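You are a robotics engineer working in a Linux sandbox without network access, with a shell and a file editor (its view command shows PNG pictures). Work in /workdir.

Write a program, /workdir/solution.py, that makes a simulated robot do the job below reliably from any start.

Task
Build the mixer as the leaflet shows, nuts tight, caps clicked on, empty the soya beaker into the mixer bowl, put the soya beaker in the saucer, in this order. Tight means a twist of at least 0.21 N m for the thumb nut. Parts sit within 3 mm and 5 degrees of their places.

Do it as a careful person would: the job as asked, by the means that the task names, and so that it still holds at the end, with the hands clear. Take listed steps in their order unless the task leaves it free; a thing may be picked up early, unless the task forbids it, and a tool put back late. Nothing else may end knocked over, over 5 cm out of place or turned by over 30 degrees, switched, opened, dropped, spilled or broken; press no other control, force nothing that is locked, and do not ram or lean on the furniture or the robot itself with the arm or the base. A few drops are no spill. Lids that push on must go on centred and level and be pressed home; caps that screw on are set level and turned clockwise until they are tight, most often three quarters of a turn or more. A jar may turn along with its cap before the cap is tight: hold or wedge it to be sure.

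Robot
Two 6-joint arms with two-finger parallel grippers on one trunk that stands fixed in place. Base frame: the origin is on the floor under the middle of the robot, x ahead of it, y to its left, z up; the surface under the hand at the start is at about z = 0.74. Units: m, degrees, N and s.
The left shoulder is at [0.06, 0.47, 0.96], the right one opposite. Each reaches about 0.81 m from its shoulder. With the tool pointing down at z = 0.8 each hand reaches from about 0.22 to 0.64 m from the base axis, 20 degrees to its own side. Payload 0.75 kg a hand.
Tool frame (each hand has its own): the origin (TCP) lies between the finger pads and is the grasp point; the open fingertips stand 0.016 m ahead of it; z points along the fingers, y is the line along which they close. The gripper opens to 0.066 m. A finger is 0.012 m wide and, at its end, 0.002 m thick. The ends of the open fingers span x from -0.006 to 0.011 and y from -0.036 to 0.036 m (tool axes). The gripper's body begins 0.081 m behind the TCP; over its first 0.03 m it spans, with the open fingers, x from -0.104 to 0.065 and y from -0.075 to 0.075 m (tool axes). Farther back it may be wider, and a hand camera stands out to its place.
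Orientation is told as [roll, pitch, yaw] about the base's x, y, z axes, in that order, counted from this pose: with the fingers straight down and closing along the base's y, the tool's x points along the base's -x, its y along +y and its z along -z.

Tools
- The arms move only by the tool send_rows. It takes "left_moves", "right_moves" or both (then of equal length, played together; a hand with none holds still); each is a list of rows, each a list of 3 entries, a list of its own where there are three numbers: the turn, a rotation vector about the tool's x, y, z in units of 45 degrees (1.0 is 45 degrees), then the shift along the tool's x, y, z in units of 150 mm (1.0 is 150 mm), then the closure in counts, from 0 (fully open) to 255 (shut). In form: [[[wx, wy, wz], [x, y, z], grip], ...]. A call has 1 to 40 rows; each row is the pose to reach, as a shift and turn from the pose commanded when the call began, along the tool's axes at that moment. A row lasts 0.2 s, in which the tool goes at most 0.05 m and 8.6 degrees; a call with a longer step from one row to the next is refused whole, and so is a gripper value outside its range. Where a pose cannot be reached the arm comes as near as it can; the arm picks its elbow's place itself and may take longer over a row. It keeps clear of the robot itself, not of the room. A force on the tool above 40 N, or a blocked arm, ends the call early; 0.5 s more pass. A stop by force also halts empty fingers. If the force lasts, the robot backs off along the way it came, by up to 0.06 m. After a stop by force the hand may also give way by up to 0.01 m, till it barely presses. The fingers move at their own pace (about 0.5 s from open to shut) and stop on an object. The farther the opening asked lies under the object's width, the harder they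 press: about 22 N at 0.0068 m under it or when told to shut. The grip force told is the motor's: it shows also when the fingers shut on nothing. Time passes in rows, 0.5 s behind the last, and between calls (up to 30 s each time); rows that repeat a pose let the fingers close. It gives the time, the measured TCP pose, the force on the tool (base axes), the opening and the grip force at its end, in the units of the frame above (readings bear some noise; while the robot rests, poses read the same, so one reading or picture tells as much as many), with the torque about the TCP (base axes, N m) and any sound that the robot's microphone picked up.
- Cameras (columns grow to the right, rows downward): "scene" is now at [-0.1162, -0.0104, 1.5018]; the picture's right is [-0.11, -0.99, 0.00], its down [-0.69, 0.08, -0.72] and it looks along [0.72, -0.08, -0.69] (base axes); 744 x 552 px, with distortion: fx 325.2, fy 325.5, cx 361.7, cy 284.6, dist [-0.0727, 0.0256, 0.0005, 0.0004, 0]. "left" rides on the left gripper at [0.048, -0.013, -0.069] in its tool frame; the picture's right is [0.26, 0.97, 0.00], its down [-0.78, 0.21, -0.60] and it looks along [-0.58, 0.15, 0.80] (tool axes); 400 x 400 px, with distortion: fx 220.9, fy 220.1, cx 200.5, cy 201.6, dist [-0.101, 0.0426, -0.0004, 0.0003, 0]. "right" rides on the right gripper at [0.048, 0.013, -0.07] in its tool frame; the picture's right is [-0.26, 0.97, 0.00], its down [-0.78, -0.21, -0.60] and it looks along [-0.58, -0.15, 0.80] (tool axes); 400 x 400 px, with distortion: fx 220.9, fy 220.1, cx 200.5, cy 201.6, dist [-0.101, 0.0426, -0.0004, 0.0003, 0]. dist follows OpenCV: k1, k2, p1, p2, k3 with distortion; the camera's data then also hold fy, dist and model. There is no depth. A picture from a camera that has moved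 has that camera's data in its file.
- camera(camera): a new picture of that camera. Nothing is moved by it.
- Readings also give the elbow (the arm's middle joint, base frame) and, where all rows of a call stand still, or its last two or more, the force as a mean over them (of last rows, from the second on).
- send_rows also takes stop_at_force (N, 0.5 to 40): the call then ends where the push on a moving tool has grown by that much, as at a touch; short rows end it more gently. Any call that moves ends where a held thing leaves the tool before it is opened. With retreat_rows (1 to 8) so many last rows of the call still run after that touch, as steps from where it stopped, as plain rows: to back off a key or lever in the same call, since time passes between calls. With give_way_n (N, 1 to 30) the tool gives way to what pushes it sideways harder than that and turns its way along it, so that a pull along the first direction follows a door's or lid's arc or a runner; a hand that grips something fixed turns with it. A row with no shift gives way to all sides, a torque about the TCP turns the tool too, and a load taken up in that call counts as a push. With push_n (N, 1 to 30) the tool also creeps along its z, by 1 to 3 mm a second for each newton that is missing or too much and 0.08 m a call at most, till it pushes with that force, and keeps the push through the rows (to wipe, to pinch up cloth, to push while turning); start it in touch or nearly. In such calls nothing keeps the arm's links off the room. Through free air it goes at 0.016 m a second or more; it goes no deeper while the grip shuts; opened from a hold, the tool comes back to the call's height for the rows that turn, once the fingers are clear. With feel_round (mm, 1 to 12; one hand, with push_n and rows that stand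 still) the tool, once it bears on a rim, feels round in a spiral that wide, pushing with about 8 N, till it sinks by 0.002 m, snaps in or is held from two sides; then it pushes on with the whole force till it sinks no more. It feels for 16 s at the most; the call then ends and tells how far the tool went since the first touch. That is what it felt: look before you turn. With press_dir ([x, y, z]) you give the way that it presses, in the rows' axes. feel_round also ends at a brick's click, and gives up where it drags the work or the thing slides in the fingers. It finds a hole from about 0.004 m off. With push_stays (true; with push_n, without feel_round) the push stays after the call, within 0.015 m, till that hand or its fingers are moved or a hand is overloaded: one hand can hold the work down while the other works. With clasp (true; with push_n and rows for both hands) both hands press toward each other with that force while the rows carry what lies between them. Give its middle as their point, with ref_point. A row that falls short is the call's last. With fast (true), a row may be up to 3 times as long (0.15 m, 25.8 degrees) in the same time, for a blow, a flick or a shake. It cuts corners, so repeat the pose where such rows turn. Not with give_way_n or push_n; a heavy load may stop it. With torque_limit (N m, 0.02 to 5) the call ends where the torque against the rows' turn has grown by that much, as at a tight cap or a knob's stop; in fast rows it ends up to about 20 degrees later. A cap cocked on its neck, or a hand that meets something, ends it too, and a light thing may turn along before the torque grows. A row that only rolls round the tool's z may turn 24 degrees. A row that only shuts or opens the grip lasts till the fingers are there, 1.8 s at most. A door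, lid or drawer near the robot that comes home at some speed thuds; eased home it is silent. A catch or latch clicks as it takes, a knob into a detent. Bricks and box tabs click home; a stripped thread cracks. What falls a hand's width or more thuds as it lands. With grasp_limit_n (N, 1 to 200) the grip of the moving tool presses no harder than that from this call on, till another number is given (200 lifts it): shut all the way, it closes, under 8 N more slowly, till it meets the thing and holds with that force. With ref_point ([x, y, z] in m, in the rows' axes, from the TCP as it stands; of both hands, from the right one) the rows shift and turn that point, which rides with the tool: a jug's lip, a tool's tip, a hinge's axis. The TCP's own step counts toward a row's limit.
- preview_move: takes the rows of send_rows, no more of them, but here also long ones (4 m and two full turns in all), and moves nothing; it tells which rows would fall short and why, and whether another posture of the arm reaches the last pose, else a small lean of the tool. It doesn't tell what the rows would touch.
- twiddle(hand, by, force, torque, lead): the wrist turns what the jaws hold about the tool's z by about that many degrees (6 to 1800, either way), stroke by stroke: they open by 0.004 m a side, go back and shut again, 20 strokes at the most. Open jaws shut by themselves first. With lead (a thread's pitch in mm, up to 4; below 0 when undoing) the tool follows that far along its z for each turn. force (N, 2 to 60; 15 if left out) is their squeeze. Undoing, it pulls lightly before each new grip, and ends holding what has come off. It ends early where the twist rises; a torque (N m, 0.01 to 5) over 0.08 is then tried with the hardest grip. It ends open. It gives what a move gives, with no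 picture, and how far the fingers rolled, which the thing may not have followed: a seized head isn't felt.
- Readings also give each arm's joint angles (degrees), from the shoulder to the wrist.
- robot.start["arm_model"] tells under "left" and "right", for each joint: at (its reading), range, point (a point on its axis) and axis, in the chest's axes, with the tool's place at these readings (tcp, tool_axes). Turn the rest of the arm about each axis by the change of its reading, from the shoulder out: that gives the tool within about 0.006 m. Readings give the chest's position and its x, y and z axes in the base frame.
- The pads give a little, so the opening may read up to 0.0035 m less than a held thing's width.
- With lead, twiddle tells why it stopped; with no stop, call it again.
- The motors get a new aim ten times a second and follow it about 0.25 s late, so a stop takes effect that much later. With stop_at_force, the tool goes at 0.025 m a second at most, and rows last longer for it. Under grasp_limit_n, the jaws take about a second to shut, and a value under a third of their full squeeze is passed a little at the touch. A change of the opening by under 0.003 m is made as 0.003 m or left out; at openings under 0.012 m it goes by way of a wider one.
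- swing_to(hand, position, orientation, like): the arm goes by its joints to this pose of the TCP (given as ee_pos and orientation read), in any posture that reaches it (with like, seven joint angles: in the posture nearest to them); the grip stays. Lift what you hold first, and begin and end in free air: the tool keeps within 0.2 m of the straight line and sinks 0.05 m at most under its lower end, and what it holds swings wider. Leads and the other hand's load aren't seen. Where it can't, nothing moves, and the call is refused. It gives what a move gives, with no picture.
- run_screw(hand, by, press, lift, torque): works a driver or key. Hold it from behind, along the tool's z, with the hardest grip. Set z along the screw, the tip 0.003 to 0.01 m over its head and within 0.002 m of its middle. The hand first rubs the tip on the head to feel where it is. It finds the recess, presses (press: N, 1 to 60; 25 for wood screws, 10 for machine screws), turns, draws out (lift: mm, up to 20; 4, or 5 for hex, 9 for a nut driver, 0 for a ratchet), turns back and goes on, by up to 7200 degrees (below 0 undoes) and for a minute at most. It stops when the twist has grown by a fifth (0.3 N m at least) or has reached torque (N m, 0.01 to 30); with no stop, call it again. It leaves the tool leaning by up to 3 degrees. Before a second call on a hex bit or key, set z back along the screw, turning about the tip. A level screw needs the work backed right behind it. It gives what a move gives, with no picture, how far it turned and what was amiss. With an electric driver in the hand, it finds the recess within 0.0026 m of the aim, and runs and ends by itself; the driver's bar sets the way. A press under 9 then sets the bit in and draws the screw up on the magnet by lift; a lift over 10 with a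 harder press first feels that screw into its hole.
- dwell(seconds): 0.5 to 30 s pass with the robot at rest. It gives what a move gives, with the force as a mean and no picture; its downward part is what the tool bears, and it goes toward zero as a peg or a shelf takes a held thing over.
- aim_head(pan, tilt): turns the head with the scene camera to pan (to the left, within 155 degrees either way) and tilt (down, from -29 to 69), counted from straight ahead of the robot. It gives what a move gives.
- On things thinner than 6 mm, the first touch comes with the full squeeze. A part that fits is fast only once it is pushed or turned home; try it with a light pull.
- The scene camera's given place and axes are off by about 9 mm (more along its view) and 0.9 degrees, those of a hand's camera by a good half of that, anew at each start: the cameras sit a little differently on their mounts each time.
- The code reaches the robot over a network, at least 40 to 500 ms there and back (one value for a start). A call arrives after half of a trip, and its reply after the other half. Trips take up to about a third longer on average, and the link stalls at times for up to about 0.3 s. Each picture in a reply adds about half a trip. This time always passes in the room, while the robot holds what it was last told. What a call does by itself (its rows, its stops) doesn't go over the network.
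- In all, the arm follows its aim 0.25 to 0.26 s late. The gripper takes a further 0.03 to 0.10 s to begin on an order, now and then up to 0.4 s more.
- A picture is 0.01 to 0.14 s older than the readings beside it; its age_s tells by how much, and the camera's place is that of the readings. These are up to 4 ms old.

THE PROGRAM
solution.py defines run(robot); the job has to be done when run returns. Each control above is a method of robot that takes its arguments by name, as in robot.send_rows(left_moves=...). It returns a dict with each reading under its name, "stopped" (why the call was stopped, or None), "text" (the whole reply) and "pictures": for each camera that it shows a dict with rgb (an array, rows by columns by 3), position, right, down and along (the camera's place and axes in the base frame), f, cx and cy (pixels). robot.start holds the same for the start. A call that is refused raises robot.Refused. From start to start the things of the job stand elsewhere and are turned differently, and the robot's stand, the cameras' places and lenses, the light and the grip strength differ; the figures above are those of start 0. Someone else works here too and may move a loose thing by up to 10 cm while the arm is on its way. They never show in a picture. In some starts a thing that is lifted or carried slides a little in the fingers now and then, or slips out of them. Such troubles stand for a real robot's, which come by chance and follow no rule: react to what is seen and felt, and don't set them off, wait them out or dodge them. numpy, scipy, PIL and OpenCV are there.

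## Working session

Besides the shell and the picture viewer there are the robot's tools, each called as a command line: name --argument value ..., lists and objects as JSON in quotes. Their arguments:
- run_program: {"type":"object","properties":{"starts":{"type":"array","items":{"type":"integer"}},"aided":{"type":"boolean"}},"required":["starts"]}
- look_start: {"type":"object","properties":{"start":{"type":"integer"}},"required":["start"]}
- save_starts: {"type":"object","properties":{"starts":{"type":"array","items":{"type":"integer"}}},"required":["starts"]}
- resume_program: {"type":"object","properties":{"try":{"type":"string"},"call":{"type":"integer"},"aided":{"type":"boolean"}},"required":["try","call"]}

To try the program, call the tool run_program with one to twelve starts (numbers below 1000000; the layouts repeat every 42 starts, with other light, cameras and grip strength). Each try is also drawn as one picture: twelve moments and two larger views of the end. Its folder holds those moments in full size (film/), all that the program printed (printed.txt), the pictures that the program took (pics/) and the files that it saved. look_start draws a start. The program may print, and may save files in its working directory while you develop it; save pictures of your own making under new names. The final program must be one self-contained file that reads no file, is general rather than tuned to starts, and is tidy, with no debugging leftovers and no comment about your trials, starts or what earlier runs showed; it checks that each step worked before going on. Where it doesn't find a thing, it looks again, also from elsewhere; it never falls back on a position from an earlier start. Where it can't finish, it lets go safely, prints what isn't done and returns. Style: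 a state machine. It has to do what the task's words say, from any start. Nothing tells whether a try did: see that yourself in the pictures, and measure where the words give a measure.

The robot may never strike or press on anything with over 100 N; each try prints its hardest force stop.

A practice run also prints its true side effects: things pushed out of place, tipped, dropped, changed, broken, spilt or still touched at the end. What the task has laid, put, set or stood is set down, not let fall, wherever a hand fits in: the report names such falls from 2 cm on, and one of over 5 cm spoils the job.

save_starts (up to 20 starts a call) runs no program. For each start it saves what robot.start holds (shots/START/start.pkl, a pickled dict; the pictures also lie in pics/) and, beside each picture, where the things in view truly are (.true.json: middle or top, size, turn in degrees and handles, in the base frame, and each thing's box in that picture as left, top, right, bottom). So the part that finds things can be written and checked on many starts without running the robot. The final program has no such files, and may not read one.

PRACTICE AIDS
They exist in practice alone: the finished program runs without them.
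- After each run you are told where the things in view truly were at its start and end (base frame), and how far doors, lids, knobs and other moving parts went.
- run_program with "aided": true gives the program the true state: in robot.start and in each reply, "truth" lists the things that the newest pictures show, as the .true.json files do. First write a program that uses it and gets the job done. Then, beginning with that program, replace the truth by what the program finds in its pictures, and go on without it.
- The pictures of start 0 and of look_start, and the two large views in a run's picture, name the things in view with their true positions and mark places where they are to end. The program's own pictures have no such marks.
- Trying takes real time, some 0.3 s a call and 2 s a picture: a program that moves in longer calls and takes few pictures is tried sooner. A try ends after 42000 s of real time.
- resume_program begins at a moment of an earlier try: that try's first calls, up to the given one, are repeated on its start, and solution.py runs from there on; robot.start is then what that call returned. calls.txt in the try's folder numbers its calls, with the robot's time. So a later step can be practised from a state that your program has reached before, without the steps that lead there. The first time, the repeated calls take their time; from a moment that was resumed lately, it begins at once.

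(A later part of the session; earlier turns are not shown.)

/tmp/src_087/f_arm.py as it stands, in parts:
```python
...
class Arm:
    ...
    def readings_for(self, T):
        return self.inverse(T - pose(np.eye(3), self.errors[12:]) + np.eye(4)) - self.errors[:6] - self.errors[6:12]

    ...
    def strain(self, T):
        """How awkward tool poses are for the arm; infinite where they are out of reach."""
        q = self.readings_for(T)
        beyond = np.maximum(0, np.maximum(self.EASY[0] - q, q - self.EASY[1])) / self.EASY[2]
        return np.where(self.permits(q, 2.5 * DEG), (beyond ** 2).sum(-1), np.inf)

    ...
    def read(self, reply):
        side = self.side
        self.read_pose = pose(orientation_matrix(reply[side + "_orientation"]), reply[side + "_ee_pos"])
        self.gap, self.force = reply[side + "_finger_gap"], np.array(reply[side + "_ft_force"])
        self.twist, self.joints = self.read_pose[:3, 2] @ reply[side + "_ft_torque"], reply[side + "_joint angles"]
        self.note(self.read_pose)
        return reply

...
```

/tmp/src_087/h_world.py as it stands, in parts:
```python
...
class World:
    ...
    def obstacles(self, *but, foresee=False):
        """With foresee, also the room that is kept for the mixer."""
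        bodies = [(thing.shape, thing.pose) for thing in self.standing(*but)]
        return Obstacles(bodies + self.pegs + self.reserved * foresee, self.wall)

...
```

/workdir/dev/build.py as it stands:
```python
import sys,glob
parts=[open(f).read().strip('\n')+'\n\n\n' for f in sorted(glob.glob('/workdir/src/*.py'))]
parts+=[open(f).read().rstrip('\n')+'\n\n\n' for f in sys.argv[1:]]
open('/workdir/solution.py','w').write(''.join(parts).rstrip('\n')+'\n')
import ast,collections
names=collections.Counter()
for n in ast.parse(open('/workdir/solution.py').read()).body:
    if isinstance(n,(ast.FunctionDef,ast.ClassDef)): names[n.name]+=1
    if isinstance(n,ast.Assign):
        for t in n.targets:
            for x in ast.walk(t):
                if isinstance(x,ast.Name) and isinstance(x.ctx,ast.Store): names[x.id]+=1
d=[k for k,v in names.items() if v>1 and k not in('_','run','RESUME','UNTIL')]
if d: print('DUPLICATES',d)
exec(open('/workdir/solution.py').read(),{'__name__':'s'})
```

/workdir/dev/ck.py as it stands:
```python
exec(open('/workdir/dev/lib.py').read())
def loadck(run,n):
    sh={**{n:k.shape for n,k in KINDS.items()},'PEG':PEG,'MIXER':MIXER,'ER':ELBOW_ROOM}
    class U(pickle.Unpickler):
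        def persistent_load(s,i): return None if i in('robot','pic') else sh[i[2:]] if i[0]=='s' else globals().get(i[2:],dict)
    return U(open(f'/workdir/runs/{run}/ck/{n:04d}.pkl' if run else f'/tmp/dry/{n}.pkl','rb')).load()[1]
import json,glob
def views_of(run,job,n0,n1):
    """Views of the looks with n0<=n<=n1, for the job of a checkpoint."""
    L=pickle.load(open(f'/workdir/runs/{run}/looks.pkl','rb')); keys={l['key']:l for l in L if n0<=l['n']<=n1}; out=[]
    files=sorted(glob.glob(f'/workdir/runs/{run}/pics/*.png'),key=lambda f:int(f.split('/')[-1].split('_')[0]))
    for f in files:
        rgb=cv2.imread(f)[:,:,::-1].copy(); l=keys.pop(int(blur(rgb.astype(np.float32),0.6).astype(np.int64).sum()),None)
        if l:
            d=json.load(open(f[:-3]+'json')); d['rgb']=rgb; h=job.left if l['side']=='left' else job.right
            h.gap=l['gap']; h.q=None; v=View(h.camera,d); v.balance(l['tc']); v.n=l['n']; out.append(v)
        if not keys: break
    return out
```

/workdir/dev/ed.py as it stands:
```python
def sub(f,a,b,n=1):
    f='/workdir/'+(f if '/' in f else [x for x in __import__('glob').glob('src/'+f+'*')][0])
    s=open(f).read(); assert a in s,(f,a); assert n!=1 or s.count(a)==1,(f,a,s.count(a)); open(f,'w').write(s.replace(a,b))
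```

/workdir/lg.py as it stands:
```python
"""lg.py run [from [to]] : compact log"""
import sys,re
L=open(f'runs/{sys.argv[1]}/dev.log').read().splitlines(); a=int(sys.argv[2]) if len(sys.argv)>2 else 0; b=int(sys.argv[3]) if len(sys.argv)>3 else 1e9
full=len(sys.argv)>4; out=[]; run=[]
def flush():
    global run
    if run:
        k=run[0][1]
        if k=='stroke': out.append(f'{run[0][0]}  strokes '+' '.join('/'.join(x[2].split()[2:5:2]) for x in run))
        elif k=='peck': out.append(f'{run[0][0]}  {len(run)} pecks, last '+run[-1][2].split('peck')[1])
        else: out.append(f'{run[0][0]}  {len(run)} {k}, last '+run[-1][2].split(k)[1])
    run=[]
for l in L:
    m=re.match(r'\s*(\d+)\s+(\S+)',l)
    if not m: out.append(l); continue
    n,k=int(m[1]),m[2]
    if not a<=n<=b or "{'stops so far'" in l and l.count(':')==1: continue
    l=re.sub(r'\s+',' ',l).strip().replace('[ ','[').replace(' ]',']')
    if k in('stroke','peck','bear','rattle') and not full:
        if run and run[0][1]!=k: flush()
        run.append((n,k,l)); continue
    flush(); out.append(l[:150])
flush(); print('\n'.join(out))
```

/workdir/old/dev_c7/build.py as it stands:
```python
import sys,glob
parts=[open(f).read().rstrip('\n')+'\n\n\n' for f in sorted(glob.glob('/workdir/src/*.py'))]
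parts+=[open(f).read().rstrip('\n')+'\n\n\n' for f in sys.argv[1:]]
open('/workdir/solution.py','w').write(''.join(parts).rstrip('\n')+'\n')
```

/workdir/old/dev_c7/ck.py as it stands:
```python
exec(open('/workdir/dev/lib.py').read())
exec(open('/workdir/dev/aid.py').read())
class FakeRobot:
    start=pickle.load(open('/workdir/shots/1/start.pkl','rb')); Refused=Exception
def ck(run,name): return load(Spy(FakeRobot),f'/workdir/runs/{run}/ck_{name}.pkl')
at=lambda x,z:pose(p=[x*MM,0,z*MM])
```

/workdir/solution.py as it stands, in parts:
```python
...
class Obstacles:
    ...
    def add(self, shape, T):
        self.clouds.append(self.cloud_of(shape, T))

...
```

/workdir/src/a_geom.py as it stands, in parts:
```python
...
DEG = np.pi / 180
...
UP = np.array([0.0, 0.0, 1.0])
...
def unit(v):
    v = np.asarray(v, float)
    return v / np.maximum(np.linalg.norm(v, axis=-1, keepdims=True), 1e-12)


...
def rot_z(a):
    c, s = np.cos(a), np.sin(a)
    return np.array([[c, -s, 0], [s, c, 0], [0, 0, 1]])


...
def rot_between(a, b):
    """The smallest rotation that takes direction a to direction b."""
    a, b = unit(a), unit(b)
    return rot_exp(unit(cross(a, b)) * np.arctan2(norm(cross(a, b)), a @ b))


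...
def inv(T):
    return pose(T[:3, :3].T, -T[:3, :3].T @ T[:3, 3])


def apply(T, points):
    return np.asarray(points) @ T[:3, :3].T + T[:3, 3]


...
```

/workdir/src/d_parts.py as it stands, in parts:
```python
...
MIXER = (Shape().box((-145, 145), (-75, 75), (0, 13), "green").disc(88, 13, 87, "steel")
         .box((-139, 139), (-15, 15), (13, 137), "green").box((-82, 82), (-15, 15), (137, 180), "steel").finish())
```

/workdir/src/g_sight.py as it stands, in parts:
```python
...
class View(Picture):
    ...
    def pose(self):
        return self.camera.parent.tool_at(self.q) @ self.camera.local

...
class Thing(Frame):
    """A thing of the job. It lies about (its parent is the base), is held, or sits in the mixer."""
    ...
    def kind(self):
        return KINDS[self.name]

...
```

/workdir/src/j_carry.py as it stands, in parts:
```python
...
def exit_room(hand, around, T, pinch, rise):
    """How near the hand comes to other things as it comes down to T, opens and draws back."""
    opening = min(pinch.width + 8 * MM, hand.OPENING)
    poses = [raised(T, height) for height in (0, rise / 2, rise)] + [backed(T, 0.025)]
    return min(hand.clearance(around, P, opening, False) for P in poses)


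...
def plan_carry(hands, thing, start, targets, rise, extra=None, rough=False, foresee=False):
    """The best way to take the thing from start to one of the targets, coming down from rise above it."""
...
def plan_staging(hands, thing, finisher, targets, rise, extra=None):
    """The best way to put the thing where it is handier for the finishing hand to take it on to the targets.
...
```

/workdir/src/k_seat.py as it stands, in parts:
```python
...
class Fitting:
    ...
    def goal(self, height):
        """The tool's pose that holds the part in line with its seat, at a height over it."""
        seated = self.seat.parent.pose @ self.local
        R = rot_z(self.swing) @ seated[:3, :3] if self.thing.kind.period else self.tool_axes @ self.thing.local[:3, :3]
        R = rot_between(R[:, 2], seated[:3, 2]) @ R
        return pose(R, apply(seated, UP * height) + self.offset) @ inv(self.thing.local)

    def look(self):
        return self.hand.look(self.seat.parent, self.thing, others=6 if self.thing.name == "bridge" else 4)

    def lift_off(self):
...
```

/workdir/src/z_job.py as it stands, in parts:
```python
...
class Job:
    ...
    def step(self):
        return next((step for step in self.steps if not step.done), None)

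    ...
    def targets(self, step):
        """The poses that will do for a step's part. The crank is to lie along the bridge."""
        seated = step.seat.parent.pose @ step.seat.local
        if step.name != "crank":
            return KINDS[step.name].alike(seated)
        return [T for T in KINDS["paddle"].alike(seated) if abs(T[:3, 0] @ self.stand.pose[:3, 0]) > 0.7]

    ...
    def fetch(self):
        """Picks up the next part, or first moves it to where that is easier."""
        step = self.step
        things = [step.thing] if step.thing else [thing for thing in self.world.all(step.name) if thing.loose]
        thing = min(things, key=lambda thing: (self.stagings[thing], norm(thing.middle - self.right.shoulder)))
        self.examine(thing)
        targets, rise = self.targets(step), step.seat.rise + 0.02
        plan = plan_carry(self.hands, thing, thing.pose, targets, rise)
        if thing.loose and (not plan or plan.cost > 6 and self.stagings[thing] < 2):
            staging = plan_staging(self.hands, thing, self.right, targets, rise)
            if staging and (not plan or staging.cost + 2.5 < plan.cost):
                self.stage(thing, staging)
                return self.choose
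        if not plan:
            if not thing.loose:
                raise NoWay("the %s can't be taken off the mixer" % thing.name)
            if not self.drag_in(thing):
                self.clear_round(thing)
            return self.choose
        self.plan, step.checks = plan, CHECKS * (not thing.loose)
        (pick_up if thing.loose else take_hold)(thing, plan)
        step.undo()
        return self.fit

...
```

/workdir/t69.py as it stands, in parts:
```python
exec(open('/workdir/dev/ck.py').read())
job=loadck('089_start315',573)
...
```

```bash
cd /workdir && grep -n -i "bowl" src/*.py | cut -c1-190; sed -n 175,310p src/f_arm.py
```

```text
src/a_geom.py:1:"""Builds the hand mixer, empties the soya beaker into its bowl and stands the beaker in the saucer.
src/d_parts.py:46:def bowl_shape():
src/d_parts.py:145:    """One finger inside the bowl's slanting wall and one outside."""
src/d_parts.py:181:    "bowl": Kind(bowl_shape(), "steel", 0, rim_pinches(), vessel=True),
src/h_x_find.py:156:    hang on the shaft, rolled off the posts' tops or fallen across the bowl."""
src/j_carry.py:76:            cost += 6 * soft(exits[key], 9 * MM, 0) * (thing.name == "bowl")  # its rim may lie askew in the fingers
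src/k_seat.py:108:                touches += [self.hand.q] * (self.thing.name != "bowl")  # the bowl gives too much in the fingers
src/l_walk.py:13:BULK, IMMOVABLE = {"bridge": 3, "bowl": 4}, 1e3  # what it costs, in swings, to move a thing out of the way
src/m_pour.py:2:# Pouring from the beaker into the bowl, beside the bridge
src/m_pour.py:11:    """The beaker's poses on the stand at a tilt, its lip over the bowl and its x toward the lip, with their costs."""
src/m_pour.py:70:    """Tips the beaker slowly over the bowl, rocks it, and rights it again."""
src/z_job.py:7:    ("bowl", "stand", 0, 14, 6, 6, 1.5),
src/z_job.py:8:    ("paddle", "bowl", 0, 4, 16, 16, 1.5),
src/z_job.py:155:            if thing.name == "bowl" and self.surveys == 1:
src/z_job.py:282:        step.confirm(2 if step.name == "bowl" else 1.2, 10 if step.name == "crank" else 1.2)
src/z_job.py:319:            raise NoWay("neither hand can pour into the bowl")
src/z_job.py:453:            if near and thing.kind.pinches and thing.name not in ("bowl", "paddle"):
src/z_job.py:475:            finisher = self.left if thing.name in ("bowl", "beaker") else self.right
            commands.append(last - sag + sense * half)
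        return commands, last, sense

    def rows_for(self, commands):
        """Splits the commands into steps that a row may take."""
        steps, last = [], self.command
        for q in commands:
            count, load = 0, 1.0
            while load >= 1:
                count = int(max(count, 1) * load - 1e-9) + 1
                part = [last + (q - last) * k / count for k in range(count + 1)]
                tools = [self.chain(p)[0] for p in part]
                gaps = [pose_gap(a, b) for a, b in zip(tools, tools[1:])]
                turn = 8.3 * DEG if (q != last)[:5].any() else 23 * DEG
                load = max(max(norm(gap[:3]) / 0.048, norm(gap[3:]) / turn) for gap in gaps)
            steps += part[1:]
            last = q
        return steps

    def send(self, commands, **options):
        """Plays joint commands; returns the last reply."""
        steps = self.rows_for(commands)
        while True:
            batch, steps = steps[:40], steps[40:]
            back = inv(self.chain(self.command)[0])
            rows = [[list(rot_log(D[:3, :3]) / (45 * DEG)), list(D[:3, 3] / 0.15), self.grip]
                    for D in (back @ self.chain(q)[0] for q in batch)]
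            reply = self.read(self.robot.send_rows(**{self.side + "_moves": rows}, **options))
            self.command = batch[-1]
            self.clicked |= any(word in str(reply.get("heard")) for word in ("snap", "click"))
            self.stopped = reply["stopped"] or next((key for key in reply if "out of reach" in key), None)
            if self.stopped:
                self.command, self.adrift = self.q.copy(), True
            if self.stopped or not steps:
                return reply

    def follow(self, path, rest=3, contact=False, **options):
        """Moves along a path of readings and ends with the motors at ease. Free moves teach it the play."""
        travel = 0.4 * norm((path[-1] - self.q)[:5])
        if travel > 0.1:
            self.learnt[:, 0] *= 0.3
        commands, end, sense = self.commands_along(path)
        reply = self.send(commands + commands[-1:] * rest + [end - self.play(end)[0]], **options)
        self.learn_play(*((0 * end, 0 * sense) if self.stopped or contact else (self.q - end, sense)), travel)
        return reply

    def ramp(self, command, rows, rest):
        return self.send([self.command + (command - self.command) * min(1, (k + 1) / rows) for k in range(rows + rest)])

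    def relax(self, rows=1):
        """Takes the load off the motors where the arm stands."""
        return self.ramp(self.q - self.play(self.q)[0], rows, rows > 1)

    def bear(self, q, force, point):
        """Commands the posture q, and so far beyond it that a point of the tool pushes with the force."""
        torques = force @ self.levers(point)[:3]
        sag, half = self.play(q)
        return self.ramp(q - sag + np.clip(torques, -1, 1) * half + torques / self.STIFFNESS, 2, 2)

    def straight(self, goal, step=0.02, start=None):
        """Readings along the straight way to goal, or None."""
        start = self.pose if start is None else start
        gap = pose_gap(goal, start)
        count = int(max(norm(gap[:3]), norm(gap[3:]) * 0.2) / step) + 1
        path = [self.solve(nudged(start, gap * (k + 1) / count), -2 * DEG) for k in range(count)]
        if any(q is None for q in path):
            return None
        return path if np.abs(np.diff([self.readings_for(start)] + path, axis=0)).max() < 30 * DEG else None

    def move(self, goal, step=0.02, **options):
        path = self.straight(goal, step)
        if path is None:
            raise Setback("a straight move is out of reach")
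        return self.follow(path, **options)

    def levers(self, point):
        """How a point of the tool shifts, and how the tool turns, with each joint."""
        T, axes, points = self.chain(self.q + self.errors[:6])
        return np.vstack([cross(axes, apply(T, point) - points).T, axes.T])

    def miss(self, goal, point):
        return np.r_[apply(goal, point) - apply(self.pose, point), pose_gap(goal, self.pose)[3:]]

    def trim(self, miss, levers, allowed):
        """The change of readings that best makes up for a miss. Each joint that moves adds scatter."""
        miss, J = miss / allowed, levers / allowed[:, None]
        best = miss @ miss, np.zeros(6)
        for choice in range(1, 64):
            free, dq = [j for j in range(6) if choice >> j & 1], np.zeros(6)
            dq[free] = np.linalg.lstsq(J[:, free], miss, rcond=1e-3)[0]
            cost = norm(J @ dq - miss) ** 2 + 0.5 * norm((J * self.SCATTER)[:, free]) ** 2
            if cost < best[0]:
                best = cost, dq
        return best[1]

    def settle(self, goal, point=(0, 0, 0), across=MM, along=2 * MM, lean=DEG, turn=None, tries=5, hover=0.0):
        """Brings a point of the tool to its place in goal, or to where a dip by hover will take it there."""
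        allowed = np.array([across, across, along, lean, lean, turn or lean])
        for _ in range(tries):
            miss, levers = self.miss(goal, point), self.levers(point)
            if hover:
                shear = np.eye(6)
                shear[:2, 2] = -levers[:2, 1] / levers[2, 1]
                miss, levers = shear @ miss + np.eye(6)[2] * hover, shear @ levers
            dq = self.trim(miss, levers, allowed)
            if within(miss, allowed) or not dq.any():
                break
            self.follow([self.q + dq])
            if self.stopped:
                break

    def dip(self, point, depth):
        """Lowers a point of the tool by the shoulder alone, which bears lightly on whatever stops it."""
        step = -np.eye(6)[1] * depth / self.levers(point)[2, 1]
        self.follow([self.q + step / 2, self.q + step], 4, depth > 0)

    def set_grip(self, gap, rows=1, **options):
        self.grip = int(np.clip(round(255 * (1 - gap / self.OPENING)), 0, 255))
        return self.send([self.command] * rows, **options)

    def swing(self, T):
        """A move through free air that also puts the command at a known place."""
        angles = Rotation.from_matrix(T[:3, :3] @ TOOL_DOWN).as_euler("xyz", degrees=True)
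        self.read(self.robot.swing_to(hand=self.side, position=list(T[:3, 3]), orientation=list(angles),
                                      like=list(self.joints)))
        self.command, self.adrift = self.inverse(T), False

    def anchor(self):
        """A stop leaves the command somewhere near the readings; this makes it known again where the arm stands."""
        if self.adrift:
            with contextlib.suppress(self.robot.Refused):
                self.swing(self.chain(self.q - self.play(self.q)[0] + self.learnt[:, 0])[0])
                self.learnt[:, 0], self.doubt[:, 0, 0] = 0, 25
```

```bash
cd /workdir && cat tr.py; for r in 086_start200 079_start49; do n=$(grep "pick bowl" runs/$r/dev.log | tail -1 | awk '{print $1}'); python lg.py $r $n $((n+150)) full | grep -v "^[0-9]* look" | head -28 | cut -c1-110; done
```

```text
"""tr.py run n0 n1 thing[:parent] ... : estimate relative to a reference thing, and the truth"""
exec(open('/workdir/dev/lib.py').read())
L=pickle.load(open(f'runs/{sys.argv[1]}/looks.pkl','rb')); a,b=int(sys.argv[2]),int(sys.argv[3]); step=int(os.environ.get('S',1))
f=lambda v:'[%s]'%' '.join('%.1f'%x for x in v)
def tru(l,n,near):
    c=[t for t in l['truth'] or [] if NAMES.get(t['name'])==n and 'centre' in t]
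    return min(c,key=lambda t:norm(np.array(t['centre'])-near)) if c else None
for l in [l for l in L if a<=l['n']<=b][::step]:
    out='%d'%l['n']
    for arg in sys.argv[4:]:
        n,ref=(arg.replace('_',' ').split(':')+['stand'])[:2]; R=[e for e in l['est'] if e[0]==ref][0][1]; rm=apply(R,KINDS[ref].shape.centre); tr=tru(l,ref,rm)
        es=[e for e in l['est'] if e[0]==n]
        if not es: continue
        e=min(es,key=lambda e:norm(e[1][:3,3]-rm)-e[2]); P=apply(e[1],KINDS[n].shape.corners); m=apply(e[1],KINDS[n].shape.centre); t=tru(l,n,m)
        out+=' | %s%s %s tilt%s yaw%.0f'%(n,'*'*e[2],f((m-rm)*1e3),f(e[1][:2,2]/DEG),heading(e[1][:,0])/DEG)
        if t and tr: out+=' T%s t%d y%d'%(f((np.array(t['centre'])-tr['centre'])*1e3),t['tilt'],t['yaw'])
    print(out,''.join(n[0].upper() if ok else n[0] for n,ok in l['seen'] if ok is not None))
368 == walk_stand (fit the bowl) t 960 [357.5 -129.4 -64.2]
368 == gather (fit the bowl) t 960
368 == make_room (fit the bowl) t 960
368 == fetch (fit the bowl) t 960
368 pick bowl left cost 0.2 lean 0 w 2 [677.8 238.4 776.2] -> [357.5 -129.4 754.]
380 gap 3.6 in hand [7.2 1.3 -3.7] turn [0. 2.7 1.6]
380 == fit (fit the bowl) t 986
387 peck off [0. 0.] rim 6.0 yaw 0.0 at [1.1 1.2 6.2]
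391 peck off [0. 0.] rim 6.0 yaw 0.0 at [-0.3 0.3 5.7]
395 peck off [1.4 0.] rim 6.0 yaw 0.0 at [0.4 1.2 4.6]
399 peck off [-1.4 0.] rim 6.0 yaw 0.0 at [-1.7 -1.3 5.7]
404 peck off [0.7 1.2] rim 6.0 yaw 0.0 at [-1.5 2.3 3.7]
409 peck off [-0.7 -1.2] rim 6.0 yaw 0.0 at [0.3 -0.1 2.8]
413 peck off [-0.7 1.2] rim 6.0 yaw 0.0 at [-2.4 -0.1 2.6]
421 peck off [0.7 -1.2] rim 6.0 yaw 0.0 at [1.5 -2.4 2.8]
425 peck off [0. 0.] rim 6.0 yaw 0.0 at [0.8 -0.9 3.]
433 peck off [2.2 1.2] rim 6.0 yaw 0.0 at [-1.8 1.7 3.]
439 peck off [-2.4 0.6] rim 6.0 yaw 0.0 at [-1.2 -1.8 2.4]
445 peck off [1.3 -2.2] rim 6.0 yaw 0.0 at [3.5 -0.9 2.7]
451 peck off [0.6 2.4] rim 6.0 yaw 0.0 at [-1.6 1.4 2.6]
459 peck off [-2.2 -1.2] rim 6.0 yaw 0.0 at [-2.2 -1.7 2.7]
463 peck off [2.4 -0.6] rim 6.0 yaw 0.0 at [2. 1.5 2.9]
469 peck off [-1.3 2.2] rim 6.0 yaw 0.0 at [-3.1 0.3 2.6]
475 peck off [-0.6 -2.4] rim 6.0 yaw 0.0 at [1.5 -1.2 2.3]
481 peck off [3.4 0.] rim 6.0 yaw 0.0 at [0.2 2.3 1.5]
487 let go at [-0.1 1.8 1.9] seen True [0.4 1.5 -1.1]
487 == check_seat (fit the bowl) t 1198
491 == fetch (fit the paddle) t 1210
159 == walk_stand (fit the bowl) t 411 [390.3 -82. 133.9]
159 == gather (fit the bowl) t 411
159 == make_room (fit the bowl) t 411
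159 == fetch (fit the bowl) t 411
159 pick bowl left cost 0.1 lean 0 w 2 [516.1 274.6 776.3] -> [390.3 -82. 754.]
169 gap 2.4 in hand [6.1 -2.5 -4.8] turn [2.8 3.5 -0.7]
169 == fit (fit the bowl) t 435
180 peck off [0. 0.] rim 6.0 yaw 0.0 at [1.4 1.5 7.2]
186 peck off [0. 0.] rim 6.0 yaw 0.0 at [0.4 -1.2 6.8]
193 peck off [1.4 0.] rim 6.0 yaw 0.0 at [-0.2 0.2 2.2]
199 peck off [-1.4 0.] rim 6.0 yaw 0.0 at [-1. -0.3 3.4]
205 peck off [0.7 1.2] rim 6.0 yaw 0.0 at [-1.8 0.4 1.9]
213 peck off [-0.7 -1.2] rim 6.0 yaw 0.0 at [0.3 -0.2 4.6]
219 peck off [-0.7 1.2] rim 6.0 yaw 0.0 at [-0.8 -0. 5.3]
226 peck off [0.7 -1.2] rim 6.0 yaw 0.0 at [1. -1.1 5.4]
230 peck off [0. 0.] rim 6.0 yaw 0.0 at [-0. 0.6 4.]
235 peck off [2.2 1.2] rim 6.0 yaw 0.0 at [0.2 0.6 4.]
241 peck off [-2.4 0.6] rim 6.0 yaw 0.0 at [-3. -0.2 5.9]
248 peck off [1.3 -2.2] rim 6.0 yaw 0.0 at [3.1 -0.2 6.]
251 peck off [0.6 2.4] rim 6.0 yaw 0.0 at [0.4 3.5 8.]
258 peck off [-2.2 -1.2] rim 6.0 yaw 0.0 at [-0.2 -1.7 5.]
262 peck off [2.4 -0.6] rim 6.0 yaw 0.0 at [1.7 0. 6.9]
268 peck off [-1.3 2.2] rim 6.0 yaw 0.0 at [-2.1 0.6 6.4]
271 peck off [-0.6 -2.4] rim 6.0 yaw 0.0 at [0.7 -0.7 5.4]
278 peck off [3.4 0.] rim 6.0 yaw 0.0 at [0.8 1.9 1.9]
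282 peck off [-1.1 3.2] rim 6.0 yaw 0.0 at [-3.7 1.1 2.]
287 peck off [-2.8 -2.] rim 6.0 yaw 0.0 at [1.1 -2.3 2.1]
291 peck off [2.8 -2.] rim 6.0 yaw 0.0 at [1.4 0.4 1.4]
```

```bash
cd /workdir && python tr.py 086_start200 380 491 bowl; echo; python tr.py 079_start49 169 300 bowl; echo; n=$(grep "pick bowl" runs/084_start188/dev.log | tail -1 | awk '{print $1}'); python tr.py 084_start188 $((n+8)) $((n+120)) bowl | head -14;  python lg.py 084_start188 $n $((n+110)) full | cut -c1-100 | tail -22
```

```text
380 | bowl* [314.8 363.2 1.1] tilt[0.1 2.4] yaw-3 T[310.0 366.0 -3.0] t2 y-3 SB
382 | bowl* [-1.4 2.7 7.2] tilt[0.1 0.2] yaw-36 T[-1.0 6.0 0.0] t3 y-37 SB
384 | bowl* [0.3 -2.4 -7.8] tilt[-0.1 0.2] yaw-36 T[1.0 1.0 -14.0] t3 y-37 SB
389 | bowl* [1.2 -0.4 -11.5] tilt[0.9 -0.4] yaw-36 T[2.0 1.0 -16.0] t2 y-37 SB
397 | bowl* [1.3 -0.3 -13.7] tilt[0.9 -0.3] yaw-36 T[1.0 1.0 -17.0] t1 y-38 SB
406 | bowl* [1.1 1.2 -10.1] tilt[0.2 -0.3] yaw-36 T[1.0 2.0 -13.0] t0 y-38 SB
415 | bowl* [-0.7 0.8 -10.7] tilt[0.2 -0.1] yaw-37 T[0.0 2.0 -13.0] t0 y-40 SB
427 | bowl* [0.7 -3.5 -9.1] tilt[0.2 0.6] yaw-37 T[1.0 -2.0 -11.0] t0 y-39 SB
441 | bowl* [-1.7 -0.3 -11.8] tilt[0.3 0.6] yaw-37 T[-1.0 1.0 -14.0] t0 y-39 SB
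453 | bowl* [-0.1 0.0 -13.6] tilt[-0.0 0.5] yaw-37 T[0.0 1.0 -15.0] t0 y-40 SB
465 | bowl* [2.3 -1.2 -14.7] tilt[-0.7 0.7] yaw-37 T[3.0 0.0 -16.0] t1 y-39 SB
477 | bowl* [-0.2 -3.7 -10.0] tilt[-0.4 0.7] yaw-37 T[0.0 -3.0 -12.0] t0 y-40 SB
487 | bowl [1.5 0.7 -20.5] tilt[-0.1 0.7] yaw-64 T[2.0 1.0 -18.0] t0 y-40 SSB
490 | bowl [1.3 0.8 -21.4] tilt[-0.1 0.3] yaw-64 T[2.0 1.0 -18.0] t0 y-40 SBB
491 | bowl [1.2 0.9 -21.7] tilt[-0.1 0.2] yaw-64 T[2.0 1.0 -18.0] t0 y-40 BSSB

169 | bowl* [122.4 355.5 4.6] tilt[2.8 3.7] yaw-1 T[125.0 359.0 -2.0] t1 y116 B
171 | bowl* [22.8 -5.7 4.9] tilt[0.4 -0.1] yaw-31 T[27.0 -4.0 -2.0] t6 y85 SB
173 | bowl* [-0.9 2.5 -0.8] tilt[0.4 -0.2] yaw-31 T[4.0 5.0 -9.0] t6 y85 SB
175 | bowl* [0.7 -2.0 -3.3] tilt[-0.3 0.3] yaw-31 T[5.0 0.0 -11.0] t6 y85 SB
182 | bowl* [3.8 -0.3 -7.6] tilt[0.2 1.5] yaw-31 T[7.0 1.0 -15.0] t3 y85 SB
195 | bowl* [-0.3 -0.9 -7.4] tilt[0.5 -0.6] yaw-31 T[2.0 0.0 -15.0] t3 y84 SB
207 | bowl* [-0.2 0.1 -10.4] tilt[-0.6 -1.0] yaw-32 T[1.0 0.0 -16.0] t2 y83 SB
221 | bowl* [-0.4 0.7 -12.3] tilt[0.1 0.2] yaw-31 T[1.0 0.0 -17.0] t1 y84 SB
232 | bowl* [-0.5 -1.7 -10.4] tilt[-0.2 -0.9] yaw-31 T[1.0 -2.0 -16.0] t2 y84 SB
243 | bowl* [-1.6 2.5 -10.0] tilt[1.0 -0.2] yaw-32 T[0.0 3.0 -16.0] t2 y83 SB
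253 | bowl* [4.0 0.3 -8.0] tilt[-0.2 -1.4] yaw-31 T[6.0 1.0 -14.0] t4 y84 SB
264 | bowl* [3.3 0.4 -12.4] tilt[-1.0 -2.0] yaw-31 T[4.0 -1.0 -16.0] t2 y84 SB
273 | bowl* [2.7 -1.9 -12.4] tilt[-0.9 -0.1] yaw-31 T[3.0 -3.0 -15.0] t1 y84 SB
284 | bowl* [-0.4 2.8 -15.7] tilt[-1.0 -0.8] yaw-30 T[-1.0 2.0 -17.0] t1 y85 SB
297 | bowl [-0.0 -0.2 -21.7] tilt[-0.1 0.1] yaw134 T[0.0 -2.0 -18.0] t0 y85 SB
300 | bowl [0.6 -1.4 -23.0] tilt[0.4 -0.2] yaw134 T[0.0 -2.0 -18.0] t0 y85 SBB

323 | bowl* [99.7 428.4 1.5] tilt[0.6 0.9] yaw-3 T[104.0 429.0 -1.0] t1 y94 B
325 | bowl* [0.4 -2.1 10.4] tilt[-0.7 -0.3] yaw33 T[2.0 -1.0 2.0] t2 y129 SB
327 | bowl* [0.5 -7.1 5.2] tilt[-0.9 0.8] yaw32 T[1.0 -7.0 0.0] t1 y128 SB
333 | bowl* [2.2 -6.7 3.8] tilt[-1.1 1.1] yaw33 T[3.0 -7.0 0.0] t2 y129 SB
343 | bowl* [-3.4 -2.7 -13.5] tilt[-0.3 -1.1] yaw33 T[-3.0 -2.0 -16.0] t2 y129 SB
356 | bowl* [-4.3 -4.8 -10.6] tilt[-0.5 -0.9] yaw32 T[-5.0 -4.0 -12.0] t2 y128 SB
369 | bowl* [-3.1 -1.5 -14.6] tilt[-1.2 0.8] yaw34 T[-3.0 -1.0 -16.0] t2 y130 SB
383 | bowl* [-3.1 -1.5 -13.4] tilt[0.6 0.0] yaw33 T[-3.0 -1.0 -15.0] t2 y129 SB
393 | bowl* [-3.5 -0.9 -10.1] tilt[0.2 -0.5] yaw33 T[-3.0 -1.0 -12.0] t2 y129 SB
403 | bowl* [4.7 -7.8 -3.4] tilt[-1.3 1.5] yaw32 T[5.0 -8.0 -4.0] t2 y128 SB
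412 | bowl [0.3 -0.8 -20.3] tilt[0.0 0.5] yaw-55 T[1.0 -2.0 -18.0] t0 y129 SB
415 | bowl [0.0 -1.0 -21.4] tilt[0.1 0.2] yaw-55 T[1.0 -2.0 -18.0] t0 y129 SBS
416 | bowl [-0.1 -1.2 -21.6] tilt[0.1 0.1] yaw-55 T[1.0 -2.0 -18.0] t0 y129 SPBSB
419 | bowl [-0.0 -1.2 -20.9] tilt[0.1 0.1] yaw-55 T[1.0 -2.0 -18.0] t0 y129 SBP
330 !! row 4 (left hand): the force on the tool passed its limit at 40 N (the readings
331 peck off [0. 0.] rim 6.0 yaw -0.0 at [-1.7 -7.8 23.9]
332 !! row 3 (left hand): the force on the tool passed its limit at 40 N (the readings
334 !! row 6 (left hand): the force on the tool passed its limit at 40 N (the readings
335 peck off [0. 0.] rim 6.0 yaw -0.0 at [-4.6 1.4 5.3]
341 peck off [1.4 0.] rim 6.0 yaw -0.0 at [-4.5 -0.5 5.4]
348 peck off [-1.4 0.] rim 6.0 yaw -0.0 at [-3.2 1.1 6.]
354 peck off [0.7 1.2] rim 6.0 yaw -0.0 at [-5.2 -0.4 8.7]
360 peck off [-0.7 -1.2] rim 6.0 yaw -0.0 at [-1. -2.1 7.]
367 peck off [-0.7 1.2] rim 6.0 yaw -0.0 at [-3. 0.8 1.8]
375 peck off [0.7 -1.2] rim 6.0 yaw -0.0 at [0.2 -3.1 2.8]
381 peck off [0. 0.] rim 6.0 yaw -0.0 at [0.1 0.9 5.3]
388 peck off [2.2 1.2] rim 6.0 yaw -0.0 at [-4. -1.1 6.]
391 peck off [-2.4 0.6] rim 6.0 yaw -0.0 at [-2.4 2.5 7.7]
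398 peck off [1.3 -2.2] rim 6.0 yaw -0.0 at [5.4 -7.2 13.]
400 !! row 4 (left hand): the force on the tool passed its limit at 40 N (the readings
401 peck off [0.6 2.4] rim 6.0 yaw -0.0 at [0.3 -9.2 15.5]
407 peck off [-2.2 -1.2] rim 6.0 yaw -0.0 at [-2.1 0.2 1.4]
412 let go at [-0.6 -0.7 0.] seen True [1.1 -0.5 -0.9]
412 == check_seat (fit the bowl) t 970
416 == fetch (fit the paddle) t 982
416 pick paddle right cost 0.4 lean 15 w 12 [656.5 -302.4 807.] -> [439.1 -131.3 756.2]
```

```bash
cd /workdir && cat > t70.py <<'E'
exec(open('/workdir/dev/ck.py').read())
import os,time
Thing.upset=False
for f in sorted(glob.glob('runs/08*_start*/dev.log')):
    run=f.split('/')[1]
    if run<'083': continue
    ns=[int(l.split()[0]) for l in open(f) if '== fetch (fit the bowl)' in l]
    if not ns or not os.path.exists(f'runs/{run}/ck/{ns[0]:04d}.pkl'): continue
    try:
        job=loadck(run,ns[0]); step=job.step; t=job.world['bowl']; tg=job.targets(step); rise=step.seat.rise+0.02
        job.world.reserved=[(MIXER,job.stand.pose)]
        p=plan_carry(job.hands,t,t.pose,tg,rise); t0=time.time()
        s=plan_staging(job.hands,t,job.right,tg,rise)
        E=p and p.target@p.grasp.held
        print(run,p and (p.hand.side,round(float(p.cost),1),round(float(p.hand.strain(E)),2),round(p.hand.readings_for(E)[2]/DEG),round(exit_room(p.hand,job.world.obstacles(t),E,p.grasp.pinch,rise)*1e3)),s and (round(float(s.cost),1),(s.target[:2,3]*1e3).round(),round(float(s.hand.strain(s.target@s.grasp.held)),2)),round(time.time()-t0,1))
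    except Exception as e: print(run,repr(e))
E
python t70.py
```

```text
083_start174 ('left', 9.3, 0.66, 42, 1) (2.5, array([344.,  96.]), 0.0) 0.3
083_start181 ('left', 0.2, 0.0, 56, 13) (6.8, array([500.,  84.]), 0.0) 1.0
083_start182 ('left', 0.2, 0.15, 46, 16) (5.7, array([584., -24.]), 0.11) 0.8
083_start183 ('left', 0.1, 0.0, 64, 16) (23.5, array([488., 108.]), 0.0) 0.5
083_start185 ('left', 0.2, 0.02, 58, 13) (4.6, array([428., 144.]), 0.0) 1.1
083_start186 ('left', 9.0, 0.66, 42, 1) (3.1, array([440., 108.]), 0.0) 0.2
084_start188 ('left', 1.4, 1.13, 34, 13) (7.3, array([572.,  36.]), 0.06) 0.5
084_start190 ('left', 0.3, 0.19, 45, 13) (3.6, array([560.,  48.]), 0.01) 0.9
084_start191 ('left', 0.2, 0.02, 58, 13) (23.7, array([572.,  36.]), 0.0) 0.5
084_start192 ('left', 0.6, 0.48, 41, 13) (6.7, array([488., 108.]), 0.0) 0.4
084_start193 ('left', 0.1, 0.0, 56, 16) (7.7, array([548.,  48.]), 0.0) 0.6
084_start196 ('left', 0.2, 0.01, 56, 13) (4.3, array([548.,  36.]), 0.03) 0.7
086_start197 ('left', 1.1, 0.9, 37, 13) (2.7, array([524.,  24.]), 0.02) 0.2
086_start198 ('left', 0.1, 0.0, 61, 16) (3.8, array([440., 108.]), 0.0) 0.8
086_start200 ('left', 0.2, 0.13, 58, 14) (2.1, array([548., -36.]), 0.07) 0.3
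086_start201 ('left', 0.1, 0.0, 59, 30) (4.2, array([512.,  72.]), 0.02) 0.8
086_start202 ('left', 0.2, 0.06, 50, 13) (7.8, array([524.,  72.]), 0.0) 0.7
086_start203 ('left', 0.1, 0.0, 59, 13) (5.8, array([572.,  12.]), 0.01) 0.8
087_start200 None (6.2, array([572.,  24.]), 0.0) 0.3
087_start204 ('left', 0.1, 0.01, 56, 30) (3.0, array([308., 156.]), 0.01) 0.2
087_start205 ('left', 0.3, 0.15, 47, 13) (4.4, array([560.,  24.]), 0.04) 0.9
087_start206 ('left', 0.1, 0.0, 57, 13) (3.6, array([344., 120.]), 0.0) 0.6
087_start207 ('left', 0.2, 0.05, 55, 13) (4.8, array([476., 108.]), 0.0) 0.8
087_start208 ('left', 0.1, 0.0, 58, 13) (5.1, array([464., 120.]), 0.0) 0.7
089_start310 ('left', 0.6, 0.43, 41, 13) (24.1, array([572.,  36.]), 0.05) 0.6
089_start313 ('left', 0.4, 0.25, 44, 13) (2.7, array([ 692., -444.]), 0.01) 0.2
089_start315 ('left', 0.5, 0.32, 43, 13) (5.8, array([488., 108.]), 0.0) 0.6
```

```bash
cd /workdir && python - <<'E'
exec(open('dev/ed.py').read())
sub('z_job','''        plan = plan_carry(self.hands, thing, thing.pose, targets, rise)
        if thing.loose and (not plan''','''        plan = plan_carry(self.hands, thing, thing.pose, targets, rise)
        if plan and self.plan and plan.hand is self.plan.hand is self.left:  # it is near full stretch at the mixer
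            plan = plan_carry([self.right], thing, thing.pose, targets, rise) or plan._replace(cost=plan.cost + 9)
        if thing.loose and (not plan''')
E
grep -n "RESUME\|UNTIL" dev/aid.py | cut -c1-220; cp dev/x.py dev/x_fall.py; cat > dev/x.py <<'E'
RESUME='/workdir/runs/089_start315/ck/0597.pkl'
def UNTIL(job,state): return job.step.name=='sleeve'
E
cat dryall.sh; F=0 ./dryall.sh 3 20 | tail -5
```

```text
4:RESUME=None; UNTIL=None
112:    if RESUME: JOB=job=load(RESUME); state=job.choose
118:            if UNTIL and UNTIL(job,state): break
#!/bin/bash
# dryall.sh starts... -> /tmp/dry/N.txt
mkdir -p /tmp/dry; cd /workdir; printf '%s\n' "$@" | xargs -P2 -I{} sh -c 'V=1 timeout 900 python dev/dry.py {} > /tmp/dry/{}.txt 2>&1'
for s in "$@"; do tail -1 /tmp/dry/$s.txt | cut -c1-${W:-300}; done
3 OK t76 mem 173 rows 6872 [ 413 -126  137] pulls 4 moves 5 
20 OK t112 mem 179 rows 7321 [ 456 -133  131] pulls 7 moves 5 ['beaker:l5.9>(374,171)']
```

```bash
cd /workdir && grep -n "def load" -A3 dev/aid.py | cut -c1-200; python dev/build.py dev/aid.py dev/x.py; sed -n 595,599p runs/089_start315/calls.txt
```

```text
30:def load(path):
31-    class U(pickle.Unpickler):
32-        def persistent_load(s,i): return SPY if i=='robot' else None if i=='pic' else shapes()[i[2:]] if i[0]=='s' else globals()[i[2:]]
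33-    SPY.n,obj=U(open(path,'rb')).load()
595 1341.2 s send_rows
596 1343.5 s send_rows
597 1343.6 s camera
598 1345.8 s send_rows
599 1348.1 s send_rows
```

resume_program --try "089_start315" --call 597 --aided true

```text
start 315: the program ran to its end; ended at 1468 s after 64 calls; force stops 0; side effects: none; picture: runs/090_start315/film.png
truly, at the start (base frame, m): mixer stand middle [0.571, -0.005, 0.808], turned 93.0 degrees; mixer bowl middle [0.584, 0.357, 0.776], turned -177.0 degrees; mixer paddle middle [0.573, -0.337, 0.807], turned 150.0 degrees; mixer bridge middle [0.348, -0.078, 0.745], turned -90.0 degrees; long sleeve middle [0.415, -0.286, 0.795], turned -90.0 degrees; long sleeve middle [0.414, -0.346, 0.795], turned -90.0 degrees; shaft bush middle [0.413, -0.075, 0.75], turned 68.0 degrees; mixer crank middle [0.545, -0.521, 0.757], turned -157.0 degrees; thumb nut middle [0.473, -0.21, 0.747], turned -83.0 degrees; thumb nut middle [0.394, -0.391, 0.755], turned 70.0 degrees; shaft cap middle [0.415, -0.57, 0.748], turned -33.0 degrees; crank cap middle [0.364, -0.527, 0.751], turned 107.0 degrees; soya beaker middle [0.418, 0.177, 0.783], turned -99.0 degrees; saucer top [0.424, 0.317, 0.744], turned 176.0 degrees; saucer middle [0.424, 0.317, 0.746], turned 176.0 degrees
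truly, at the end (base frame, m): mixer stand middle [0.45, -0.122, 0.808], turned 135.0 degrees; mixer bowl middle [0.45, -0.121, 0.79], turned 64.0 degrees; mixer paddle middle [0.45, -0.122, 0.825], turned 133.0 degrees; mixer bridge middle [0.57, -0.444, 0.745], turned -150.0 degrees; long sleeve middle [0.415, -0.286, 0.795], turned -90.0 degrees; long sleeve middle [0.414, -0.346, 0.795], turned -90.0 degrees; shaft bush middle [0.556, -0.589, 0.75], turned 8.0 degrees; mixer crank middle [0.545, -0.521, 0.757], turned -157.0 degrees; thumb nut middle [0.475, -0.584, 0.747], turned -112.0 degrees; thumb nut middle [0.394, -0.391, 0.755], turned 70.0 degrees; shaft cap middle [0.415, -0.57, 0.748], turned -33.0 degrees; crank cap middle [0.364, -0.527, 0.751], turned 107.0 degrees; soya beaker middle [0.37, 0.176, 0.783], turned -101.0 degrees; saucer top [0.424, 0.317, 0.744], turned 176.0 degrees; peg board middle [0.386, -0.361, 0.753], turned -90.0 degrees; saucer middle [0.424, 0.317, 0.746], turned 176.0 degrees
```

```bash
cd /workdir && python lg.py 090_start315 | head -20; cat > t71.py <<'E'
exec(open('/workdir/dev/ck.py').read())
job=loadck('089_start315',597); step=job.step; t=job.world['bowl']; tg=job.targets(step); rise=step.seat.rise+0.02
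print(job.stagings[t], job.plan.hand.side)
p=plan_carry(job.hands,t,t.pose,tg,rise); s=plan_staging(job.hands,t,job.right,tg,rise)
print(p.cost,s.cost,s.target[:3,3])
E
python t71.py
```

```text
597 == fetch (fit the bowl) t 0
597 pick bowl left cost 9.5 lean 0 w 2 [524.7 163.1 776.2] -> [452.9 -120.8 754.3]
610 gap 3.6 in hand [0.1 2. -0.5] turn [-2.3 -1.8 -1.3]
610 == fit (fit the bowl) t 1365
619  1 pecks, last  off [0. 0.] rim 6.0 yaw 0.0 at [-0.3 -0.5 0.4]
624 let go at [-0.5 -0.8 -2.8] seen True [0.4 1.1 -1.5]
624 == check_seat (fit the bowl) t 1392
629 == fetch (fit the paddle) t 1407
629 pick paddle right cost 0.0 lean 0 w 12 [523.6 -348.6 806.7] -> [453.2 -121. 755.9]
638 gap 11.2 in hand [0.4 -0.4 -1.4] turn [-0.1 0. -0.2]
638 == fit (fit the paddle) t 1422
648  1 pecks, last  off [0. 0.] rim 16.0 yaw 0.1 at [0.4 -5.8 5.6]
652  1 rattle, last  2.9 [0.1 2.4 1.4]
657 let go at [0.2 1.6 1.4] seen True [1. 0.2 0.2]
657 == check_seat (fit the paddle) t 1462
661 stand [452.4 -120.8 -44.4] t 1467 setbacks 4 mem 179
0 left
0.4993610602149299 9.906625656674102 [0.56  0.048 0.74 ]
```

```bash
cd /workdir && python - <<'E'
exec(open('dev/ed.py').read())
sub('k_seat','''        """The tool's pose that holds the part in line with its seat, at a height over it."""
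        seated = self.seat.parent.pose @ self.local
        R = rot_z(self.swing) @ seated[:3, :3] if self.thing.kind.period else self.tool_axes @ self.thing.local[:3, :3]
        R = rot_between(R[:, 2], seated[:3, 2]) @ R
        return pose(R, apply(seated, UP * height) + self.offset) @ inv(self.thing.local)
''','''        """The tool's pose that holds the part in line with its seat, at a height over it.
        The bowl, which rights itself in the fingers, may lean a little to spare the arm a full stretch."""
        seated = self.seat.parent.pose @ self.local
        R = rot_z(self.swing) @ seated[:3, :3] if self.thing.kind.period else self.tool_axes @ self.thing.local[:3, :3]
        goals = [pose(rot_between(R[:, 2], unit(seated[:3, 2] + lean * R[:, 2])) @ R,
                      apply(seated, UP * height) + self.offset) @ inv(self.thing.local)
                 for lean in ((0, 0.25, 0.6, 1.5, 4) if self.thing.name == "bowl" else (0,))]
        return min(goals, key=lambda T: max(self.hand.strain(T), 1.0))
''')
E
python t69.py; F=0 ./dryall.sh 3 20; awk 'length>120' src/*.py
```

```text
0.4776578270486292 left
q start [-23.8  32.4  95.7  16.7  44.7  25.4]
q plan [-52.3  56.8  40.5  -6.7  69.5 113.5]
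[-3.8 -1.1  3.4] q goal [-52.2  60.3  33.5  -5.5  75.  113. ] True True clear 25.0
[ 0.4 -0.4  1.9] q goal [-52.   56.8  40.5  -7.1  69.2 113.9] True True clear 27.5
[ 0.3 -1.6  1.1] q goal [-52.5  56.1  41.9  -5.6  67.9 113.3] True True clear 27.5
[ 3.9  2.8 -2.1] q goal [-51.5  53.2  48.3 -11.1  62.7 116.1] True True clear 26.8
[-3.8 -1.9  0.1] q goal [-53.   60.   33.8  -3.9  75.1 112. ] True True clear 26.5
[-7.  -0.7 -3.7] q goal [-53.1  58.2  38.3  -4.8  72.5 112.2] True True clear 23.0
[-2.2 -1.6 -0.9] q goal [-53.3  58.5  36.7  -3.8  72.8 111.9] True True clear 25.5
[ 1.2  3.1 -0.4] q goal [-51.4  56.5  41.3 -10.3  69.1 115. ] True True clear 27.5
[ 4.1 -2.   1.1] q goal [-52.1  52.3  50.1  -7.4  60.  114.9] True True clear 27.5
[ 2.7  0.3 -2.2] q goal [-52.4  53.4  47.6  -7.8  63.2 114.3] True True clear 25.3
[-2.8 -1.4  0.7] q goal [-52.9  60.1  33.5  -4.3  75.2 112.2] True True clear 26.8
[-3.  -0.6 -0.5] q goal [-52.8  59.4  35.1  -5.   74.2 112.4] True True clear 26.2
3 OK t57 mem 176 rows 6872 [ 413 -126  137] pulls 4 moves 5 
20 OK t96 mem 178 rows 7321 [ 456 -133  131] pulls 7 moves 5 ['beaker:l5.9>(374,171)']
```

```bash
cd /workdir && python dev/build.py && wc -l solution.py && sed -n 1,40p solution.py && grep -n -i "print(\|open(\|pickle\|truth\|earlier\|debug\|todo\|/workdir" solution.py; python - <<'E'
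import ast,re
s=open('/workdir/solution.py').read(); t=ast.parse(s)
names=set()
for n in ast.walk(t):
    if isinstance(n,(ast.FunctionDef,ast.ClassDef)): names.add(n.name)
for n in t.body:
    if isinstance(n,ast.Assign):
        for x in ast.walk(n.targets[0]):
            if isinstance(x,ast.Name): names.add(x.id)
    if isinstance(n,(ast.Import,ast.ImportFrom)):
        for a in n.names: names.add(a.asname or a.name)
print('unused',[n for n in names if len(re.findall(r'\b'+n+r'\b',s))<2])
E
```

```text
3450 solution.py
"""Builds the hand mixer, empties the soya beaker into its bowl and stands the beaker in the saucer.

The hand cameras find every thing by fitting its outline. One Kalman filter holds the things' poses together
with the errors of the arms and of the cameras' mounts, so a held part is brought to its seat as both are seen.
The class Job, at the end of the file, is the state machine; each of its steps is checked by eye, feel or ear.
"""

import contextlib
import functools
import itertools
from collections import Counter, namedtuple

import cv2
import numpy as np
from scipy.spatial import ConvexHull
from scipy.spatial.distance import cdist
from scipy.spatial.transform import Rotation

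# ---------------------------------------------------------------------------
# Geometry
# ---------------------------------------------------------------------------

MM = 1e-3
DEG = np.pi / 180
TABLE_Z = 0.74
UP = np.array([0.0, 0.0, 1.0])
TOOL_DOWN = np.diag([-1.0, 1.0, -1.0])


def unit(v):
    v = np.asarray(v, float)
    return v / np.maximum(np.linalg.norm(v, axis=-1, keepdims=True), 1e-12)


def norm(v):
    return float(np.linalg.norm(v))


def first(entry):
    return entry[0]
1222:        """The commonest colour in the work area, checked against earlier pictures."""
3006:                print("Setback:", setback)
3330:        print("Not done: " + ", ".join(self.left_to_do()) if self.left_to_do() else "The job is done.")
3332:            print("In doubt:", doubt)
unused ['__getitem__']
```

```bash
cd /workdir && sed -i 's/checked against earlier pictures/checked against the pictures so far/' src/*.py && python dev/build.py && cp solution.py final_091.py && rm -rf bak_src_091 && cp -r src bak_src_091 && df -h /workdir | tail -1 && pgrep -af "dry" 
```

```text
/dev/vda        252G  7.5G   74G  10% /
```

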